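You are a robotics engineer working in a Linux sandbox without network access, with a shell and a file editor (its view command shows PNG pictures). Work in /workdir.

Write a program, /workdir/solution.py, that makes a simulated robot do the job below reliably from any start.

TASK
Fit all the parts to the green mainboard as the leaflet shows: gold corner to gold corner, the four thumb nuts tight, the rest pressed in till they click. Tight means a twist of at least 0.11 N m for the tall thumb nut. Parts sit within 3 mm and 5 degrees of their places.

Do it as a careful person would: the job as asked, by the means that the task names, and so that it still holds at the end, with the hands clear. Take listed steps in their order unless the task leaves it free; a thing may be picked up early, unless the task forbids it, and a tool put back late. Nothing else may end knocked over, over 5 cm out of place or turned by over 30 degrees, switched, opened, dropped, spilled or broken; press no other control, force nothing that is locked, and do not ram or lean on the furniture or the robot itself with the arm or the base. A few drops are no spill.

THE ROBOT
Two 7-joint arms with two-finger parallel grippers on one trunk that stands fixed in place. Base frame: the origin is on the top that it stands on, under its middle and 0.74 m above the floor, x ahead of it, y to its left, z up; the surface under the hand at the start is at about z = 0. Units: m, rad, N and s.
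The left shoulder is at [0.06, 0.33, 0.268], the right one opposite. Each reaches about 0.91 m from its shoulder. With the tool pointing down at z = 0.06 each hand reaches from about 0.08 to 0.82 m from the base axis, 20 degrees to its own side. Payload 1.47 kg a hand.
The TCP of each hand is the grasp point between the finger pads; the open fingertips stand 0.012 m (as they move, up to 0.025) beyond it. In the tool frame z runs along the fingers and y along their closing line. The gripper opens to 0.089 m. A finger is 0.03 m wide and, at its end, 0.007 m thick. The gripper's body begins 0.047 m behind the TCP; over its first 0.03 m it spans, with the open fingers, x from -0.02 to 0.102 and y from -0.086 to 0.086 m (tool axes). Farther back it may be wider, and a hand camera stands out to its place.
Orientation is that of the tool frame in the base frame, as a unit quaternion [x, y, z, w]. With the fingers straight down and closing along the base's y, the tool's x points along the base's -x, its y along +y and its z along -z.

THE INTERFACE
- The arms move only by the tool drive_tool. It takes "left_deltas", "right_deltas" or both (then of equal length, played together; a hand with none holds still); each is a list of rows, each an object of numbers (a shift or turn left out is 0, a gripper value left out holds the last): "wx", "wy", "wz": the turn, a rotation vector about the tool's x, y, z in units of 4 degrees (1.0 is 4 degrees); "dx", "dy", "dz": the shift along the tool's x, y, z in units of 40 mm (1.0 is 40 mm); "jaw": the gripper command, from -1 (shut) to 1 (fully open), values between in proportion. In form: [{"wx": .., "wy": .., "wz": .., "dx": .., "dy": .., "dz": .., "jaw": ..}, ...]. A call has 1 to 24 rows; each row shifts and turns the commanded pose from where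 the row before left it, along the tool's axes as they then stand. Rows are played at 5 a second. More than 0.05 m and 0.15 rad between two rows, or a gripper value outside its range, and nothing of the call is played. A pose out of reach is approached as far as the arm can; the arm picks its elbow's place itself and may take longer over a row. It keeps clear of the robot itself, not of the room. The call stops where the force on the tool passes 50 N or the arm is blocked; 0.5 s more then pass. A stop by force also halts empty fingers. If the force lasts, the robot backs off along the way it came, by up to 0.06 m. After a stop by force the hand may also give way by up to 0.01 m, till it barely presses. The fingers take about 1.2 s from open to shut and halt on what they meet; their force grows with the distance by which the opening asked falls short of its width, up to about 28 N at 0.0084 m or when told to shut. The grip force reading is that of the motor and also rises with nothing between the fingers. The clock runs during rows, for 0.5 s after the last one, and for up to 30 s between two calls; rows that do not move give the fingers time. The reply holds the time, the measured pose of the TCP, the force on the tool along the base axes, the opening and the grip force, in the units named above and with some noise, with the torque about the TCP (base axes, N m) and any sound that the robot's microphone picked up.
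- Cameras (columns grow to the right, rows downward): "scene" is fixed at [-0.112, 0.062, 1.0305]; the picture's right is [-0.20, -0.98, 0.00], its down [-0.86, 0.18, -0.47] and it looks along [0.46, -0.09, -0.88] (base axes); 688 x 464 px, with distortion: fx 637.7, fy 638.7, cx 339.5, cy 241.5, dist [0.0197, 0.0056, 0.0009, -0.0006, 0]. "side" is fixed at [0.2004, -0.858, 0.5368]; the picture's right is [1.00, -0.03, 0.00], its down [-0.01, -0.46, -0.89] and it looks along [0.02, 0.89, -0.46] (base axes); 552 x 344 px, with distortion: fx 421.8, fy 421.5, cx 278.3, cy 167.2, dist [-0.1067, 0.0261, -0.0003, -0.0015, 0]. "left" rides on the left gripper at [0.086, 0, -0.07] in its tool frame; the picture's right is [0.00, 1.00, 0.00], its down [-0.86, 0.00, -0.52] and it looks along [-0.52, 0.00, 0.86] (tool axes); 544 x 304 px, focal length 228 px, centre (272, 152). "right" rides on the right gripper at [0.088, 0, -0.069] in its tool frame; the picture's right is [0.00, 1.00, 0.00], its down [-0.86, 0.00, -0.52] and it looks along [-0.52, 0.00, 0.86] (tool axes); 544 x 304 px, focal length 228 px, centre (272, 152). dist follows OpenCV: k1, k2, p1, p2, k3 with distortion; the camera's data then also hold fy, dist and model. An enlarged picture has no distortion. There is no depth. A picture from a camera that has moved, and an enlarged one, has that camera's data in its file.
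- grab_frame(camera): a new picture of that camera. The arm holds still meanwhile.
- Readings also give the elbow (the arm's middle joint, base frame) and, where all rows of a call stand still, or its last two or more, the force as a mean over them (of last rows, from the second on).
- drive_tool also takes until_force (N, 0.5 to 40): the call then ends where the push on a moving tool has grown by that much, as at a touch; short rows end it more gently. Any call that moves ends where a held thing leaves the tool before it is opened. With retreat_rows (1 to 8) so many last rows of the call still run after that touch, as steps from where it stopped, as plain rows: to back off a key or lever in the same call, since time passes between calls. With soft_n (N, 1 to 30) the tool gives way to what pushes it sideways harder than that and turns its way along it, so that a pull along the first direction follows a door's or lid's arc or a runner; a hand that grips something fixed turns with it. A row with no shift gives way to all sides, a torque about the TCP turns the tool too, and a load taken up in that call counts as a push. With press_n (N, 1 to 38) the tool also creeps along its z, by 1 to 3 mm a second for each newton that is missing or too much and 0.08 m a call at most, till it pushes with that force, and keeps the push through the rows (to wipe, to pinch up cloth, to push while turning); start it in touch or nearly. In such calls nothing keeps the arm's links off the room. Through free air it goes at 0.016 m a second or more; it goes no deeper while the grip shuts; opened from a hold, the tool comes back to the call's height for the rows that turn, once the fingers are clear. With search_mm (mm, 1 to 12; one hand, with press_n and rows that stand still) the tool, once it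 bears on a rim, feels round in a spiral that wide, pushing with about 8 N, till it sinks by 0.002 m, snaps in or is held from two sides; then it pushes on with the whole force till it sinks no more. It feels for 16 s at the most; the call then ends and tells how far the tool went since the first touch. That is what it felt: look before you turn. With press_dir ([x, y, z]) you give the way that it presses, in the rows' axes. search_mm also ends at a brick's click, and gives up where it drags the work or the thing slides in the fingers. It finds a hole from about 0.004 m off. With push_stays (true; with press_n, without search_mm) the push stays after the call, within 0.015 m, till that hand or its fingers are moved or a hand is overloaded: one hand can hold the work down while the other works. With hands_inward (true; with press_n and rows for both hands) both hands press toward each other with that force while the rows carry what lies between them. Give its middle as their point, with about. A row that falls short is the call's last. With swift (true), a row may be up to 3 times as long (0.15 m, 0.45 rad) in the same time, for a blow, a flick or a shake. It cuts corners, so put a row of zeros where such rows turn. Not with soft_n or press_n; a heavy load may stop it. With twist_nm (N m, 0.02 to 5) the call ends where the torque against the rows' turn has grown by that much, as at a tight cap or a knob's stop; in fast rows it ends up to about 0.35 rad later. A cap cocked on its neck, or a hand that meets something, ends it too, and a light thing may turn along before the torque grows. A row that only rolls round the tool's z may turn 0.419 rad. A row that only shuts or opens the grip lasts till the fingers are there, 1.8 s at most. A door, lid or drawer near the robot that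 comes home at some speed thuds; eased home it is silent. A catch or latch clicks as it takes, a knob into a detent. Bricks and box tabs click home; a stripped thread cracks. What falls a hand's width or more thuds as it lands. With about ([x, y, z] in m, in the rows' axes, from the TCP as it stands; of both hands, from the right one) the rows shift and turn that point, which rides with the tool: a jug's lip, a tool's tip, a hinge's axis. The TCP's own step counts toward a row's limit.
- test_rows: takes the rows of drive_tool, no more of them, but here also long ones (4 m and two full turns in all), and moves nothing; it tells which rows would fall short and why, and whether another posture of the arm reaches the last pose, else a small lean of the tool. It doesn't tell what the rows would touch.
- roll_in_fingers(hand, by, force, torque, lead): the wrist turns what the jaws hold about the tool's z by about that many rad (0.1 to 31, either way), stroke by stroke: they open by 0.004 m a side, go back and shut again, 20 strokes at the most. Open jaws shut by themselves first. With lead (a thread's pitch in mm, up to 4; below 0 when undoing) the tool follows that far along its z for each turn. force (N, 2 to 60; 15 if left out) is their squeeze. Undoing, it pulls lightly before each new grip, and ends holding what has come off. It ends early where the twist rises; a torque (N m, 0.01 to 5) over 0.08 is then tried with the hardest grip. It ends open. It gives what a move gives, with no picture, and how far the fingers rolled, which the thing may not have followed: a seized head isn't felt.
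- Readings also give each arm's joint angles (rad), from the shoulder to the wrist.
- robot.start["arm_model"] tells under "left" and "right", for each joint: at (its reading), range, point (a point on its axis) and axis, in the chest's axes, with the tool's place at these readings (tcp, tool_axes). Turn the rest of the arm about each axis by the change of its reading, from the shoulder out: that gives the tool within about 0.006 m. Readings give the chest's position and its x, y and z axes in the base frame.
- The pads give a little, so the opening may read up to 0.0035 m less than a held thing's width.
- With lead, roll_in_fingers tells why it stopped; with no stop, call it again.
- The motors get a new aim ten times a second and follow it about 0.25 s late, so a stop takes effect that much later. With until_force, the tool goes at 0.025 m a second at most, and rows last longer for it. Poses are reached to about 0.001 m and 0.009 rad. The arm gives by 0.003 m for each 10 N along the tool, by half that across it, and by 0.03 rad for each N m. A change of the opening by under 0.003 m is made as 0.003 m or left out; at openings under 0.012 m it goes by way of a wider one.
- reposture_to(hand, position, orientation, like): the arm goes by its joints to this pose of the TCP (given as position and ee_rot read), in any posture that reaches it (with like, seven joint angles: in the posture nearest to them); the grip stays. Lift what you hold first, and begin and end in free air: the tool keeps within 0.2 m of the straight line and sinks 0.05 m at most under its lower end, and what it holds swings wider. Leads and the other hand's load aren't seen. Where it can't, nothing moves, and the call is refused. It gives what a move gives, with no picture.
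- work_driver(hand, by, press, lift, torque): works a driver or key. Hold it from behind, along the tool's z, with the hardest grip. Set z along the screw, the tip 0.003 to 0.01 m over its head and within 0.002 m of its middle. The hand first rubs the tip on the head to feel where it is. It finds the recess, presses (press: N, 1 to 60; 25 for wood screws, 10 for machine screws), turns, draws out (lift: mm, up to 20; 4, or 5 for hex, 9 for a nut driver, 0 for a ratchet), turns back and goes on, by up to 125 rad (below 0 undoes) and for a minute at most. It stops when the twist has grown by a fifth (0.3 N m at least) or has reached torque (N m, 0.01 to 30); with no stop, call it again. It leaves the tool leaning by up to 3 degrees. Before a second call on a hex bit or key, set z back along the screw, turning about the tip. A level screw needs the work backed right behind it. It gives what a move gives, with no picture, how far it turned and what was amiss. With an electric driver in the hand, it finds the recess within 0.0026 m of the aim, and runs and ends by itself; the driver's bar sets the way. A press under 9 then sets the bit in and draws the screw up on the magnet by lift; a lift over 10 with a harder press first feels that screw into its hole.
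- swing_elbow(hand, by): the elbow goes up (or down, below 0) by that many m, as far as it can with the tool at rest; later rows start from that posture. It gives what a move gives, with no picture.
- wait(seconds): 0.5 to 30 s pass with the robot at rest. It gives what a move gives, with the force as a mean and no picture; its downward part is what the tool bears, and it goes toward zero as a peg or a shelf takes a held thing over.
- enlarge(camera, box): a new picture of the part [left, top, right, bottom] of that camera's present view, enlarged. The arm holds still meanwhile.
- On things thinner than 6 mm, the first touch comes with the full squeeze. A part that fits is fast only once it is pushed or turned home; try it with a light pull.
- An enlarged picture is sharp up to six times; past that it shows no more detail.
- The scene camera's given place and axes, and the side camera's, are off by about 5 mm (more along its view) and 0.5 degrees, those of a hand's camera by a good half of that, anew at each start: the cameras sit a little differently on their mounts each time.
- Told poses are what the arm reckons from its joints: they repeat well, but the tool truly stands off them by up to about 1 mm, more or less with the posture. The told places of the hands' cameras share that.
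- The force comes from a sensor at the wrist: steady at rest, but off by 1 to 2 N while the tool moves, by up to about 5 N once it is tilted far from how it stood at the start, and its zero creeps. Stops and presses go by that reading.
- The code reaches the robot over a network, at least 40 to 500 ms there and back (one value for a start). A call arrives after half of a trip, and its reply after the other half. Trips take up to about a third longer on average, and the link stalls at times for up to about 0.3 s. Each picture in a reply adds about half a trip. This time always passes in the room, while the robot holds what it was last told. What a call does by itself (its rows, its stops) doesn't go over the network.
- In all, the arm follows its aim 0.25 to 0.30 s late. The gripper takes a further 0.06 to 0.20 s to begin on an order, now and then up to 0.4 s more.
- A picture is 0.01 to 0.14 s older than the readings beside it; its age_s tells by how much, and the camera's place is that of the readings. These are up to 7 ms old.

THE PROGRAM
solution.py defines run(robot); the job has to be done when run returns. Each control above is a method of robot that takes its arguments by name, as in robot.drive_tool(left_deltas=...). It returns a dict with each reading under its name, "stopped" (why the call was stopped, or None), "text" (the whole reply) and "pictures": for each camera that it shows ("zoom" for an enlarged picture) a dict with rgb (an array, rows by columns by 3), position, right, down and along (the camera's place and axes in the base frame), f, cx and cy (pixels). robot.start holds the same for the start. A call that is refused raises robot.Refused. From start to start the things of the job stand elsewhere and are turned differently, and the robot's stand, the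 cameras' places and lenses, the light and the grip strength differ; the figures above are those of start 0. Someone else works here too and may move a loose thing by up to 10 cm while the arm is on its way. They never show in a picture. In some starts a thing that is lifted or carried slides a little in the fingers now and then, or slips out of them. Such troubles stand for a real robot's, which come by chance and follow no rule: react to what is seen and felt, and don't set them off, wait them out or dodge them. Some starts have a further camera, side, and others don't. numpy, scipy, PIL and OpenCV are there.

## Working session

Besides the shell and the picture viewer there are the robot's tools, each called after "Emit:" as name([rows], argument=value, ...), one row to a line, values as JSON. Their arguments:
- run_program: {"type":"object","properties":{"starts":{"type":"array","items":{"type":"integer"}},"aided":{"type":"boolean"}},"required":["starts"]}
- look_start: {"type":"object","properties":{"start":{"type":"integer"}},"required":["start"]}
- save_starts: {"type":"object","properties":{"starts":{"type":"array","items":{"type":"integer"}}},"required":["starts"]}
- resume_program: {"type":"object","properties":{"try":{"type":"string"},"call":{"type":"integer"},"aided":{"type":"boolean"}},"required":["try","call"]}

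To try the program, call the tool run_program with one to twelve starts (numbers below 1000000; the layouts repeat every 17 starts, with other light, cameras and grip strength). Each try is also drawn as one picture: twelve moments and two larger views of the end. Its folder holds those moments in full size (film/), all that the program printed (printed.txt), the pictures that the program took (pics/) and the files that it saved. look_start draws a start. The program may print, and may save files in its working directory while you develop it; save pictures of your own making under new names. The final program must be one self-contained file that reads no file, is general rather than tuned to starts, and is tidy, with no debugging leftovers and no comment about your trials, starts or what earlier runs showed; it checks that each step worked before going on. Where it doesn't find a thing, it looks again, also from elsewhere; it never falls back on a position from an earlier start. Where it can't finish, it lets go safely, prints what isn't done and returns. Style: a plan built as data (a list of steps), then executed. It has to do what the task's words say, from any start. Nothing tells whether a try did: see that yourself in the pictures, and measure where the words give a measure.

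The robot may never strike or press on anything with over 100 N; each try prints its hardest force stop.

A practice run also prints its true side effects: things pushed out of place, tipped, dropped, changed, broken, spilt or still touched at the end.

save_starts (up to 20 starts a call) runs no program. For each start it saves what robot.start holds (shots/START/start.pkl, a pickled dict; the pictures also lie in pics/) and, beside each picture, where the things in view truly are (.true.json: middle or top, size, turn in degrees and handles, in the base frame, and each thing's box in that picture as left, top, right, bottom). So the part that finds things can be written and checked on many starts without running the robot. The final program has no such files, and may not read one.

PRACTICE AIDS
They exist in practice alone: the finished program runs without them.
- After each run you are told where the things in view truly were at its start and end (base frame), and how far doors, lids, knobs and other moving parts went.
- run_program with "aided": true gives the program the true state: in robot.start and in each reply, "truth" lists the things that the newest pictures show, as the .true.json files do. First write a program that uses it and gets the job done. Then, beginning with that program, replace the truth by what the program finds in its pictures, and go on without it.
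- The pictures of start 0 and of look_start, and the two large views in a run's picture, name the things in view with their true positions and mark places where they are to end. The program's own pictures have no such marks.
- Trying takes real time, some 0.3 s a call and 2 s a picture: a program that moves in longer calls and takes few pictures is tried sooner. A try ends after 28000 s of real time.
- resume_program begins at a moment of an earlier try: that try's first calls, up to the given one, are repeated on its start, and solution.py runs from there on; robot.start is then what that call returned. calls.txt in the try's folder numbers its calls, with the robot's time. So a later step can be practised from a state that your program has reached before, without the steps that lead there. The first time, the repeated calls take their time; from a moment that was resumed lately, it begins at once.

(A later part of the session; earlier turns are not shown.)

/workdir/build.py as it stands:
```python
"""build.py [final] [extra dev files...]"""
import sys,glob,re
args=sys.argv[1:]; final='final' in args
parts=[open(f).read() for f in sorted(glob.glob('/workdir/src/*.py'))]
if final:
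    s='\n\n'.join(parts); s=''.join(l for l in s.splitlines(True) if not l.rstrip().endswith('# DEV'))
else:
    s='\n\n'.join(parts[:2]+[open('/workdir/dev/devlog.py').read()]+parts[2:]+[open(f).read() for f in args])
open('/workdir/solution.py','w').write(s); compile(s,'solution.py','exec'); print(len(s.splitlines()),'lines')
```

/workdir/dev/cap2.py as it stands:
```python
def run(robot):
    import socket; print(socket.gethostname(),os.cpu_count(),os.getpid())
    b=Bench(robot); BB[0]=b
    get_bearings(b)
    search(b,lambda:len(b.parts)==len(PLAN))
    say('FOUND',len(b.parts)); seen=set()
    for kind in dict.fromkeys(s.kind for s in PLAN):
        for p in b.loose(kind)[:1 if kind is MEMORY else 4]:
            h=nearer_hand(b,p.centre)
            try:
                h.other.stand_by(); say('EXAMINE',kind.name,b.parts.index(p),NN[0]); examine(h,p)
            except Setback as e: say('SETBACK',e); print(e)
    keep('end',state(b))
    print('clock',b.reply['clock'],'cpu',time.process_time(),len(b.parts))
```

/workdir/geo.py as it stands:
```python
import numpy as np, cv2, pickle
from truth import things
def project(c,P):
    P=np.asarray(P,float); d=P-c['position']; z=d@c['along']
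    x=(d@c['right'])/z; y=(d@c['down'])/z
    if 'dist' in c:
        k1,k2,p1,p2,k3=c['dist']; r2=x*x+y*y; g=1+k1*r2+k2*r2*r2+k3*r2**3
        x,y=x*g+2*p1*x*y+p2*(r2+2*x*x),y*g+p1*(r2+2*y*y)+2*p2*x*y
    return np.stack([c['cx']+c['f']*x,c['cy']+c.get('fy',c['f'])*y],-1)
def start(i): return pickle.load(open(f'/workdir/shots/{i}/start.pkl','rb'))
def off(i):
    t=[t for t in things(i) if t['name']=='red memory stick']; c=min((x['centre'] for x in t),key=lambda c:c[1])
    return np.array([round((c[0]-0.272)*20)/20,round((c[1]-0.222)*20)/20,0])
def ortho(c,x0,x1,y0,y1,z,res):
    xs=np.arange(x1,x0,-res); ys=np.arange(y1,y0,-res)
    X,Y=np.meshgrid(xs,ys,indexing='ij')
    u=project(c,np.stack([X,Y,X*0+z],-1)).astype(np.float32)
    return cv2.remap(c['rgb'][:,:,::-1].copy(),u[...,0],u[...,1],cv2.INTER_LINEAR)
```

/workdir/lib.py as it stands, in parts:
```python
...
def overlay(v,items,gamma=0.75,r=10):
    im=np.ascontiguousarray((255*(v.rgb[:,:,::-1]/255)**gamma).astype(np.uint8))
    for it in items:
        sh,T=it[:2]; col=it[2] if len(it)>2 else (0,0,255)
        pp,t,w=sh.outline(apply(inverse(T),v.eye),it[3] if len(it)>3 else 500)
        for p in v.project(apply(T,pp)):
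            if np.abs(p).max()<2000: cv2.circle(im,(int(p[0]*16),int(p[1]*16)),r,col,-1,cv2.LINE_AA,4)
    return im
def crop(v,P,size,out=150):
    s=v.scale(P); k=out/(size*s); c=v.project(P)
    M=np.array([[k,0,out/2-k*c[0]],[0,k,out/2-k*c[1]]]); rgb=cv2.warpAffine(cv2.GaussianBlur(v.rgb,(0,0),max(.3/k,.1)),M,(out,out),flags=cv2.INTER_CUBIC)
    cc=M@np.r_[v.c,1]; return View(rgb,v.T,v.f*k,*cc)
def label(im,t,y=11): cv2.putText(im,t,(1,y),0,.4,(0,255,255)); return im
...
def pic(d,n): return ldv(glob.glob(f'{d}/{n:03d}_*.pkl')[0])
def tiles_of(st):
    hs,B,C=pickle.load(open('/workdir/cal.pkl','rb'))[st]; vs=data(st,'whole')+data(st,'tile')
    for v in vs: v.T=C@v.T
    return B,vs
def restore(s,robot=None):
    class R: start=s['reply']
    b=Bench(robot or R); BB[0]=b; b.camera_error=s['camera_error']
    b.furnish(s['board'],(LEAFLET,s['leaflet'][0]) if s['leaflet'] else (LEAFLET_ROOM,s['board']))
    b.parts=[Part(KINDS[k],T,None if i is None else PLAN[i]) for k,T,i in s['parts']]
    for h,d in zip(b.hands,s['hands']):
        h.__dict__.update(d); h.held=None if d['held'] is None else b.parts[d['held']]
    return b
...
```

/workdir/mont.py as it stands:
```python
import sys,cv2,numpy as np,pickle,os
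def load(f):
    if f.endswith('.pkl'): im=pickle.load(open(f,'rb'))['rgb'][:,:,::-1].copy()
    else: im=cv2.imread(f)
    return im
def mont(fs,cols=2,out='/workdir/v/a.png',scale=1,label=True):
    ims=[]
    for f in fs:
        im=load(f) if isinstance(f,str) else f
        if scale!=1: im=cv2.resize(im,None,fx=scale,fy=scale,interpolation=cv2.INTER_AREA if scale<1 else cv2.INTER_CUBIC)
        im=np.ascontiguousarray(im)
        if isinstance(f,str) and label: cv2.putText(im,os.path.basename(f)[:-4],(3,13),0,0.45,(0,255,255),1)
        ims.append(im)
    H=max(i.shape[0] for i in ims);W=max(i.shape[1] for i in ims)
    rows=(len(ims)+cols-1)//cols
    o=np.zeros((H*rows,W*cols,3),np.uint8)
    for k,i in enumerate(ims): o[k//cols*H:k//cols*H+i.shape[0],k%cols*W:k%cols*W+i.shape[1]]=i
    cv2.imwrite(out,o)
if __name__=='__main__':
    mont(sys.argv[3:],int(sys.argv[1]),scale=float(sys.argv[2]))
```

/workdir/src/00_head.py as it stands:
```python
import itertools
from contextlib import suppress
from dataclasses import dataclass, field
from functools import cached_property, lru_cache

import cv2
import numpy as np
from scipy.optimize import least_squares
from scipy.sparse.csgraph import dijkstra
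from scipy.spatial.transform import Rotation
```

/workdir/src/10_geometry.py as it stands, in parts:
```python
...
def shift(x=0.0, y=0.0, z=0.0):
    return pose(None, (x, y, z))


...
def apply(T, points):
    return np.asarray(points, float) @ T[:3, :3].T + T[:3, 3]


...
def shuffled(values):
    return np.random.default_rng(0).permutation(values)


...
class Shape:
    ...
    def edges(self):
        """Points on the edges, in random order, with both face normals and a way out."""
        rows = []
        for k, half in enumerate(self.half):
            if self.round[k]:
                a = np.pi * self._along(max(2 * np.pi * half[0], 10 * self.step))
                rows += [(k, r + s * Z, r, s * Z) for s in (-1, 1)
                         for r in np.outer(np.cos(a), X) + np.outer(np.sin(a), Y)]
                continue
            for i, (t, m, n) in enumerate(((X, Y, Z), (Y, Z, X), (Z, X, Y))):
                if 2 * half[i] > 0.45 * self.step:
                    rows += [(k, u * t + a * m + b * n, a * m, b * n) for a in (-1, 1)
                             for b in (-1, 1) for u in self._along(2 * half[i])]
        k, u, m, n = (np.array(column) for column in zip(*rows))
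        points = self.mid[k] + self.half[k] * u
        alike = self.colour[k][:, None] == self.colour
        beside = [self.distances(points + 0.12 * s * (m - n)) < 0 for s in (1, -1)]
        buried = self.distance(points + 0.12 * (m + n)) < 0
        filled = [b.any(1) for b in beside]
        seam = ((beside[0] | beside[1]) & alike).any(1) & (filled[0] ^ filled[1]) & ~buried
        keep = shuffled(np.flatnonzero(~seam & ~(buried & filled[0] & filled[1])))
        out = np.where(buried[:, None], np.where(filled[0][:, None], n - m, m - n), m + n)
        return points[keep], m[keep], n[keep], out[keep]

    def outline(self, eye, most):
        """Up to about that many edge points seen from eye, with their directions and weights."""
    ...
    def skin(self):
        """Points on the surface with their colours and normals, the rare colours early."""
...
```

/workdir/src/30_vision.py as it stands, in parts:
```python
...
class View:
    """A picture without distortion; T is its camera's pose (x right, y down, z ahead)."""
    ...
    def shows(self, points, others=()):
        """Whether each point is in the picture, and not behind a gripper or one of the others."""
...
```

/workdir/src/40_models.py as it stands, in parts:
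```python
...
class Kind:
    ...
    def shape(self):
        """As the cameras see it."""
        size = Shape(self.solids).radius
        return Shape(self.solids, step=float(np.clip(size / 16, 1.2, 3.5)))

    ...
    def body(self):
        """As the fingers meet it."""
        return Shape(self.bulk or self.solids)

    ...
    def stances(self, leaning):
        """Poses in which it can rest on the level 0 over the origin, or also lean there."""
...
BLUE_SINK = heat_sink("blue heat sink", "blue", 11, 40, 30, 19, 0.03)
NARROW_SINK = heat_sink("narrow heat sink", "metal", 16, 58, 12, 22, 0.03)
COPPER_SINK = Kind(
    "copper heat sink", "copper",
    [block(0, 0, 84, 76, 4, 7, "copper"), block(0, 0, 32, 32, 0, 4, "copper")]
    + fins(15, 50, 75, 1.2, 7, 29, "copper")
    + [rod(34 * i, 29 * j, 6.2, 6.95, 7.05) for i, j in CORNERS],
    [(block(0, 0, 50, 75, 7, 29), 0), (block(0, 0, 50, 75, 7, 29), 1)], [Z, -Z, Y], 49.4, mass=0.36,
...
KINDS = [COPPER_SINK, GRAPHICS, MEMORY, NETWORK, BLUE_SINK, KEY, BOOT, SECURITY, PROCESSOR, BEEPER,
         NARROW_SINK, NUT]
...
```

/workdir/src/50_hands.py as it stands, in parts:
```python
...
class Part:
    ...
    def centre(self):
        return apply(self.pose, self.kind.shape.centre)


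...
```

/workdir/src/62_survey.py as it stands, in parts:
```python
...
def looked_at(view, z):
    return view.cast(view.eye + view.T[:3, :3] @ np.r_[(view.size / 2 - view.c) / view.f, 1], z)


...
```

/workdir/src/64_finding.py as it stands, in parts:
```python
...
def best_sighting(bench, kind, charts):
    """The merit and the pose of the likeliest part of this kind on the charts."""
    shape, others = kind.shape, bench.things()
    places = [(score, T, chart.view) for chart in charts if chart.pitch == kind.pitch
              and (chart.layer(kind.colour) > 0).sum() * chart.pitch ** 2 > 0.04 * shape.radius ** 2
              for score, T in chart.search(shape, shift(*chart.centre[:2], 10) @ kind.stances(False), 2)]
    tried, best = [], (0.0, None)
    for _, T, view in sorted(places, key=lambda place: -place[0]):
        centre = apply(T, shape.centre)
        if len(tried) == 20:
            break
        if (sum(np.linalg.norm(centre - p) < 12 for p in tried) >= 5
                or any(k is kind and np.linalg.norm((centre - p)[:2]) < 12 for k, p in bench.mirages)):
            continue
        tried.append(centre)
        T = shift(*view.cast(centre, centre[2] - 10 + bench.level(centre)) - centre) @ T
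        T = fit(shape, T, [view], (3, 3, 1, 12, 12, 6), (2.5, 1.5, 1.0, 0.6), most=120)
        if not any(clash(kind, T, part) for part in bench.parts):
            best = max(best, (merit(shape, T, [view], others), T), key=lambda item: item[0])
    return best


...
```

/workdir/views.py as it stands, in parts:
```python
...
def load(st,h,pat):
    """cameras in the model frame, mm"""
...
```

View /workdir/v/a.png

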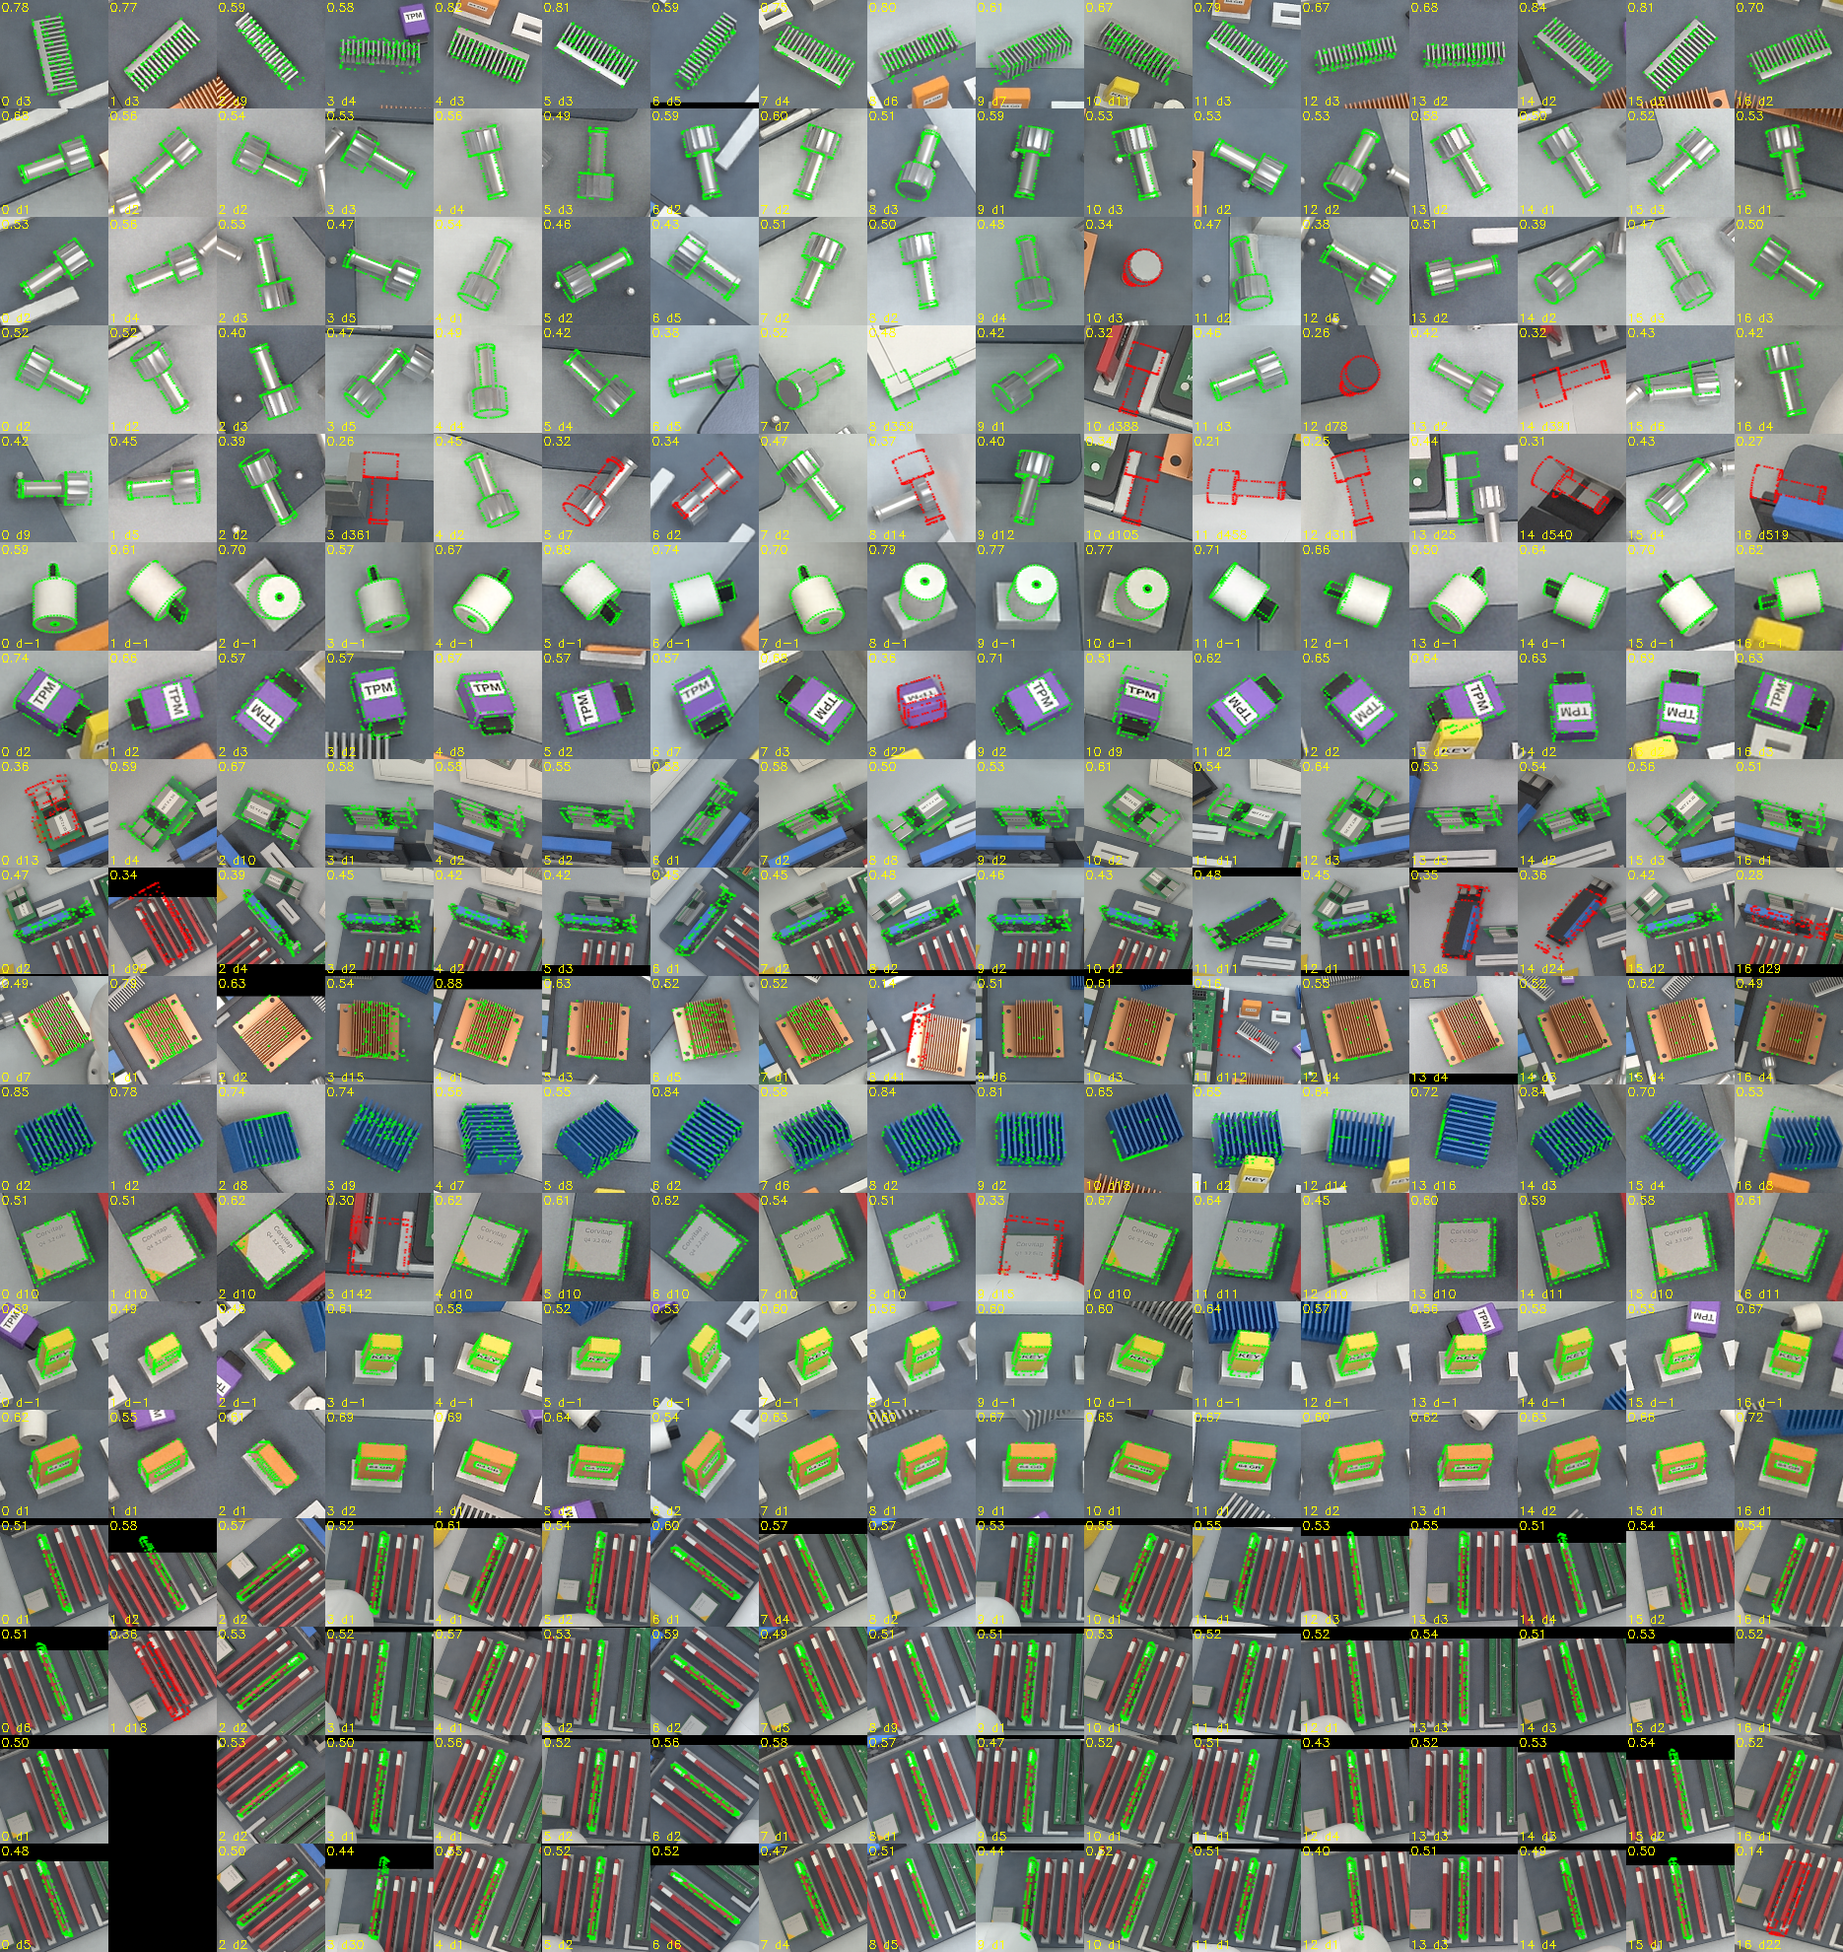

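```bash
cd /workdir && python3 - <<'E'
s=open('src/10_geometry.py').read()
s=s.replace('''        keep = shuffled(np.flatnonzero(~seam & ~(buried & filled[0] & filled[1])))
''','''        keep = shuffled(np.flatnonzero(~seam & ~(buried & filled[0] & filled[1])))
        lines = np.c_[points, 99 * np.abs(np.cross(m, n)), 99 * (m + n)][keep]
        crowd = KDTree(lines).query_ball_point(lines, 9, return_length=True) * self.step / 18
        keep = keep[shuffled(len(keep)) * crowd < 1.3 * len(keep)]
''')
s=s.replace('''"""Points on the edges, in random order, with both face normals and a way out."""''','''"""Points on the edges in random order, with both face normals and a way out.

        Where like edges crowd together, as on fins, they are sampled more thinly.
        """''')
s=s.replace("keep = shuffled(np.flatnonzero(~seam & ~(buried & filled[0] & filled[1])))","keep = np.flatnonzero(~seam & ~(buried & filled[0] & filled[1]))")
s=s.replace("keep = keep[shuffled(len(keep)) * crowd < 1.3 * len(keep)]","keep = shuffled(keep[shuffled(len(keep)) * crowd < 1.3 * len(keep)])")
open('src/10_geometry.py','w').write(s)
s=open('src/00_head.py').read()
s=s.replace("from scipy.spatial.transform","from scipy.spatial import KDTree\nfrom scipy.spatial.transform")
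open('src/00_head.py','w').write(s)
s=open('src/64_finding.py').read()
s=s.replace("len(tried) == 20","len(tried) == 28").replace("for p in tried) >= 5","for p in tried) >= 4").replace("kind.stances(False), 2)","kind.stances(False), 3)")
open('src/64_finding.py','w').write(s)
E
python3 - <<'E'
exec(open('/workdir/lib.py').read())
for k in KINDS: print(k.name,len(k.shape.edges[0]),len(k.shape.skin[0]),len(k.stances(False)),len(k.stances(True)),len(k.body.wire),len(k.body.balls),round(k.shape.radius))
B,vs=tiles_of(17)
mont([overlay(crop(vs[5],apply(B,p),130,400),[(k.shape,B@shift(*p),(0,0,255),900)],r=14) for k,p in ((COPPER_SINK,(196,-55,13)),(BLUE_SINK,(196,-55,13)),(NARROW_SINK,(196,-55,13)))],3)
E
python3 build.py dev/cap2.py
```

```text
copper heat sink 996 5432 72 360 432 16 58
graphics card 698 2136 108 540 1002 28 83
memory stick 289 702 108 540 488 9 68
network card 515 1181 108 540 648 15 52
blue heat sink 702 4478 108 540 120 2 27
licence key 289 974 90 450 116 3 25
boot module 310 1168 90 450 124 2 24
security module 325 1145 90 450 108 2 19
processor 291 1302 72 360 108 4 27
beeper 168 1062 180 900 124 3 16
narrow heat sink 612 2374 72 360 124 2 32
thumb nut 156 1145 40 200 204 2 25
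1558 lines
```

Emit:
run_program(starts=[34], aided=true)

```text
start 34: the program ran to its end; ended at 241 s after 114 calls; force stops 0; side effects: none; picture: runs/013_start34/film.png
truly, at the start (base frame, m): copper heat sink middle [0.164, -0.264, 0.017], turned 95.0 degrees; new processor middle [0.24, 0.299, 0.024], turned -90.0 degrees; tall thumb nut middle [0.271, -0.314, 0.015], turned -42.0 degrees; tall thumb nut middle [0.203, -0.19, 0.02], turned 176.0 degrees; tall thumb nut middle [0.163, -0.057, 0.009], turned -141.0 degrees; tall thumb nut middle [0.251, -0.204, 0.02], turned 10.0 degrees; red memory stick middle [0.272, 0.172, 0.028], turned -90.0 degrees; red memory stick middle [0.272, 0.2, 0.028], turned -90.0 degrees; red memory stick middle [0.272, 0.228, 0.028], turned -90.0 degrees; red memory stick middle [0.272, 0.256, 0.028], turned -90.0 degrees; graphics card middle [0.373, 0.24, 0.047], turned -90.0 degrees; network card middle [0.448, 0.299, 0.02], turned 5.0 degrees; narrow heat sink middle [0.333, -0.175, 0.016], turned -13.0 degrees; blue heat sink middle [0.345, -0.264, 0.02], turned -90.0 degrees; boot module middle [0.405, -0.164, 0.031], turned -90.0 degrees; security module middle [0.438, -0.245, 0.015], turned 121.0 degrees
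truly, at the end (base frame, m): copper heat sink middle [0.164, -0.264, 0.017], turned 95.0 degrees; new processor middle [0.24, 0.299, 0.024], turned -90.0 degrees; tall thumb nut middle [0.271, -0.314, 0.015], turned -42.0 degrees; tall thumb nut middle [0.203, -0.19, 0.02], turned 176.0 degrees; tall thumb nut middle [0.163, -0.057, 0.009], turned -141.0 degrees; tall thumb nut middle [0.251, -0.204, 0.02], turned 10.0 degrees; red memory stick middle [0.272, 0.172, 0.028], turned -90.0 degrees; red memory stick middle [0.272, 0.2, 0.028], turned -90.0 degrees; red memory stick middle [0.272, 0.228, 0.028], turned -90.0 degrees; red memory stick middle [0.272, 0.256, 0.028], turned -90.0 degrees; graphics card middle [0.373, 0.24, 0.047], turned -90.0 degrees; network card middle [0.448, 0.299, 0.02], turned 5.0 degrees; narrow heat sink middle [0.333, -0.175, 0.016], turned -13.0 degrees; blue heat sink middle [0.345, -0.264, 0.02], turned -90.0 degrees; boot module middle [0.405, -0.164, 0.031], turned -90.0 degrees; security module middle [0.438, -0.245, 0.015], turned 121.0 degrees
vm 2 3915
the thumb nut is not where it was seen
clock 240.5 cpu 79.109165785 17
```

```bash
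cd /workdir; hostname; grep -v "^\[[0-9|]*\]    \." runs/013_start34/log.txt | cut -c1-200; du -sh runs/013_start34; df -h . | tail -1; free -m
```

```text
[50|6] CAL [0.2  0.2  0.48 0.09 0.09 0.05] [0.6  0.98 0.1 ] [-0.58 -0.97  0.12] [-0.28 -0.46 -5.  ] [ 2.38 -0.53  4.9 ]
[50|10] SIGHT copper heat sink 0.10 [142.8  63.8  50.8] r[84.9 45.2 49.2]
[50|11] SIGHT graphics card 0.49 [-244.2   49.4   12.1] r[-0.3  0.4  0.2]
[50|12] SIGHT memory stick 0.52 [-215.3  -54.    12. ] r[ 0.2 -6.9 -0.2]
[50|13] SIGHT memory stick 0.51 [-243.2  -53.5   12.1] r[-1.7 -7.   0.1]
[50|15] SIGHT memory stick 0.51 [-187.2  -46.1   12.5] r[11.  -7.2 -1.6]
[50|16] SIGHT memory stick 0.49 [-163.4  -50.5   12. ] r[2.1 0.3 0.1]
[50|17] SIGHT network card 0.49 [-318.1  115.3   19.8] r[61.7 78.3 64.2]
[50|18] SIGHT blue heat sink 0.66 [273.3  24.4  12.1] r[ -2.    0.  179.8]
[50|19] SIGHT licence key 0.63 [261.9  84.7  11.9] r[ -2.2  -0.8 179.4]
[50|20] SIGHT boot module 0.65 [174.1  85.8  11.9] r[ -2.4  -3.3 179.5]
[50|22] SIGHT security module 0.68 [262.4 103.9  17.1] r[  33.2 -111.9 -110.9]
[50|24] SIGHT processor 0.50 [-292.3  -76.3   12.1] r[ -5.5  -2.2 -89.2]
[50|28] SIGHT beeper 0.58 [178.5 129.4  21.2] r[ 50.6 -88.7  55.6]
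[50|31] SIGHT narrow heat sink 0.71 [174.7  16.3  16.5] r[68.7 53.9 62.4]
[50|33] SIGHT thumb nut 0.56 [  77.2 -175.4    6.6] r[-52.5 -66.2 -19.9]
[50|34] SIGHT thumb nut 0.43 [-271.1 -105.6   16.8] r[ -7.4 -78.8   8.4]
[50|36] SIGHT thumb nut 0.34 [-175.2  174.1    7.6] r[  4.3 -86.6   4.7]
[87|37] SIGHT copper heat sink 0.56 [ 273.  -156.6   -0.2] r[  -0.7   -6.8 -179.4]
[87|37] SIGHT thumb nut 0.29 [ 228.6 -129.9    3.4] r[  0.3 -75.7 -11.2]
[92|38] SIGHT thumb nut 0.76 [ 177.8 -114.5   17.2] r[112.2  -6.4 133.4]
[92|38] SIGHT thumb nut 0.63 [193.3 -70.1  14.8] r[-106.8   -3.1 -142.1]
[92|38] FOUND 18
[96|38] EXAMINE processor 10 22
[100|40] PIN processor [0.52 0.51 0.5  0.5  0.48 0.39 0.35 0.33] first 0.15 [-290.5  -78.9   21.6] r[0.6 0.3 0. ]
[100|40] PIN memory stick [0.57] first 0.57 [-247.4  -51.4   11.7] r[0.1 0.2 0. ]
[100|41] PIN thumb nut [0.25 0.23 0.22 0.21 0.16 0.13 0.12 0.11] first 0.11 [-301.2 -104.    21.3] r[100.6  34.  128. ]
[104|41] EXAMINE blue heat sink 6 24
[108|43] PIN blue heat sink [0.57 0.56 0.45 0.42 0.41 0.4  0.38 0.34] first 0.57 [273.5  25.1  11.7] r[  0.7  -0.9 180. ]
[108|43] EXAMINE narrow heat sink 12 26
[116|44] PIN narrow heat sink [0.6  0.6  0.52 0.45 0.44 0.42 0.4  0.37] first 0.60 [173.6   9.3  13.4] r[74.4 57.  62. ]
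[116|44] EXAMINE copper heat sink 15 28
[122|46] PIN copper heat sink [0.62 0.59 0.57 0.23 0.   0.   0.   0.  ] first 0.59 [ 274.1 -156.4   -2.4] r[  -0.5    1.5 -178.5]
[122|46] PIN thumb nut [0.59] first 0.59 [ 177.8 -113.6   17.9] r[120.7  -9.5 126.1]
[122|46] EXAMINE thumb nut 13 30
[134|48] PIN thumb nut [0.53 0.53 0.48 0.32 0.31 0.27 0.26 0.25] first 0.32 [  78.6 -173.5    5.6] r[-49.6 -67.6 -24.6]
[140|48] EXAMINE thumb nut 14 32
[148|50] PIN thumb nut [0.26 0.23 0.23 0.18 0.18 0.18 0.18 0.14] first 0.23 [-272.9  -67.7   25.6] r[ 18.7 -86.6 -18. ]
[151|52] PIN thumb nut [0.23 0.19 0.18 0.17 0.15 0.15 0.15 0.15] first 0.23 [-272.9  -67.7   25.7] r[ 22.1 -85.1 -21.8]
[151|52] SETBACK the thumb nut is not where it was seen
[154|52] EXAMINE thumb nut 15 35
[163|53] PIN thumb nut [0.58 0.57 0.57 0.56 0.43 0.42 0.36 0.34] first 0.57 [ 177.5 -114.8   18.1] r[109.2  18.7 114.2]
[163|54] PIN copper heat sink [0.52] first 0.52 [ 272.6 -154.8   -1. ] r[  -3.2    6.3 -176.4]
[163|54] PIN thumb nut [0.67] first 0.67 [192.2 -72.8  19.7] r[-121.6  -15.9 -126.2]
[163|54] EXAMINE thumb nut 16 37
[168|55] PIN thumb nut [0.55 0.54 0.53 0.52 0.33 0.31 0.25 0.24] first 0.54 [192.1 -73.2  19.9] r[-121.4   -7.3 -118.9]
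[168|55] PIN thumb nut [0.53] first 0.53 [ 177.9 -115.4   19.2] r[110.2  23.9 109.5]
[172|55] EXAMINE memory stick 1 39
[177|57] PIN memory stick [0.57 0.42 0.37 0.33 0.32 0.27 0.26 0.24] first 0.42 [-218.6  -47.6   11.8] r[-0.2 -0.1  0. ]
[177|59] PIN graphics card [0.37 0.36 0.28 0.11 0.1  0.09 0.08 0.08] first 0.36 [-243.    49.8   11.4] r[-0.4 -0.2  0.3]
[177|59] PIN memory stick [0.54] first 0.54 [-246.6  -52.4   11.6] r[-0.2 -0.2  0.1]
[177|61] PIN memory stick [0.57 0.48 0.36 0.35 0.25 0.25 0.2  0.17] first 0.36 [-190.6  -47.6   11.9] r[-0.2 -0.1  0. ]
[186|61] EXAMINE security module 9 41
[190|63] PIN security module [0.49 0.47 0.46 0.42 0.39 0.38 0.37 0.29] first 0.47 [262.7 104.4  15.9] r[  31.5 -113.5 -107.8]
[190|63] PIN licence key [0.55] first 0.55 [261.5  85.1  11.6] r[  0.5  -1.  179.4]
[190|63] EXAMINE licence key 7 43
[197|65] PIN licence key [0.5  0.5  0.5  0.43 0.33 0.24 0.19 0.19] first 0.50 [261.9  84.8  11.6] r[   1.2   -0.4 -179.9]
[197|65] PIN security module [0.53] first 0.53 [263.2 104.9  15.9] r[  31.4 -112.  -107.3]
[197|65] EXAMINE beeper 11 45
[204|68] PIN beeper [0.65 0.65 0.65 0.61 0.58 0.55 0.54 0.53] first 0.65 [179.5 130.2  18.5] r[ 45.3 -83.3  58.7]
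[204|68] PIN boot module [0.55] first 0.55 [174.   85.3  11.7] r[ -1.2  -0.7 178.9]
[204|68] EXAMINE boot module 8 47
[214|70] PIN boot module [0.53 0.5  0.49 0.36 0.34 0.34 0.29 0.28] first 0.49 [173.1  85.4  11.5] r[  -0.6    1.1 -178.9]
[214|70] PIN beeper [0.65] first 0.65 [179.1 130.1  18.9] r[ 46.9 -88.5  56.5]
[218|70] EXAMINE graphics card 0 49
[223|72] PIN graphics card [0.35 0.35 0.35 0.18 0.17 0.14 0.12 0.11] first 0.35 [-243.5   55.6   11.3] r[ 5.3  0.2 -0.2]
[229|75] PIN graphics card [0.34 0.21 0.21 0.2  0.19 0.18 0.16 0.14] first 0.34 [-243.4   51.7   12.7] r[ 1.  0. -0.]
[229|75] PIN memory stick [0.56] first 0.56 [-218.1  -46.8   11.9] r[ 0.1 -0.8 -0. ]
[229|75] PIN memory stick [0.54] first 0.54 [-246.1  -52.3   11.6] r[ 0.2 -0.5  0. ]
[229|75] PIN memory stick [0.58] first 0.58 [-190.4  -47.1   11.8] r[0.2 0.1 0.1]
[229|75] PIN memory stick [0.58] first 0.58 [-162.3  -47.2   12.1] r[ 0.1  0.1 -0.1]
[229|77] PIN network card [0.47 0.45 0.39 0.25 0.23 0.23 0.19 0.16] first 0.45 [-318.   117.4   16.9] r[56.3 79.1 62.9]
[229|77] EXAMINE network card 5 52
[240|79] PIN network card [0.63 0.62 0.62 0.39 0.33 0.31 0.17 0.11] first 0.62 [-318.1  118.    16.9] r[57.2 80.2 62.2]
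40M	runs/013_start34
/dev/vda        252G  2.3G   79G   3% /
               total        used        free      shared  buff/cache   available
Mem:            3984         323        3505          13         378        3661
Swap:              0           0           0bash: hostname: command not found
```

```bash
cd /workdir && cat > t_ov.py <<'E'
"""t_ov.py rundir n1 n2 ...: overlay of the next state's parts on picture n"""
exec(open('lib.py').read())
d=sys.argv[1]; ims=[]
for a in sys.argv[2:]:
    n,_,m=a.partition(':'); n=int(n); v=pic(d,n)
    s=pickle.load(open(glob.glob(f'{d}/{int(m or n):03d}_*.pkl')[0],'rb')); s=s.get('state',s); b=restore(s)
    v2=View(cv2.resize(v.rgb,None,fx=1.6,fy=1.6,interpolation=cv2.INTER_CUBIC),v.T,v.f*1.6,*(v.c*1.6+.3))
    ims.append(label(overlay(v2,[(p.kind.shape,p.pose,(0,255,0) if p.step is None else (255,0,255),400) for p in b.parts if v.shows(p.centre[None]).any() or np.linalg.norm(p.centre-looked_at(v,20))<150],r=13),v.name))
mont(ims,2)
E
python3 t_ov.py runs/013_start34 22:24 23:24 39:41 40:41 28:30 29:30 49:52 50:52
```

```text
(no output)
```

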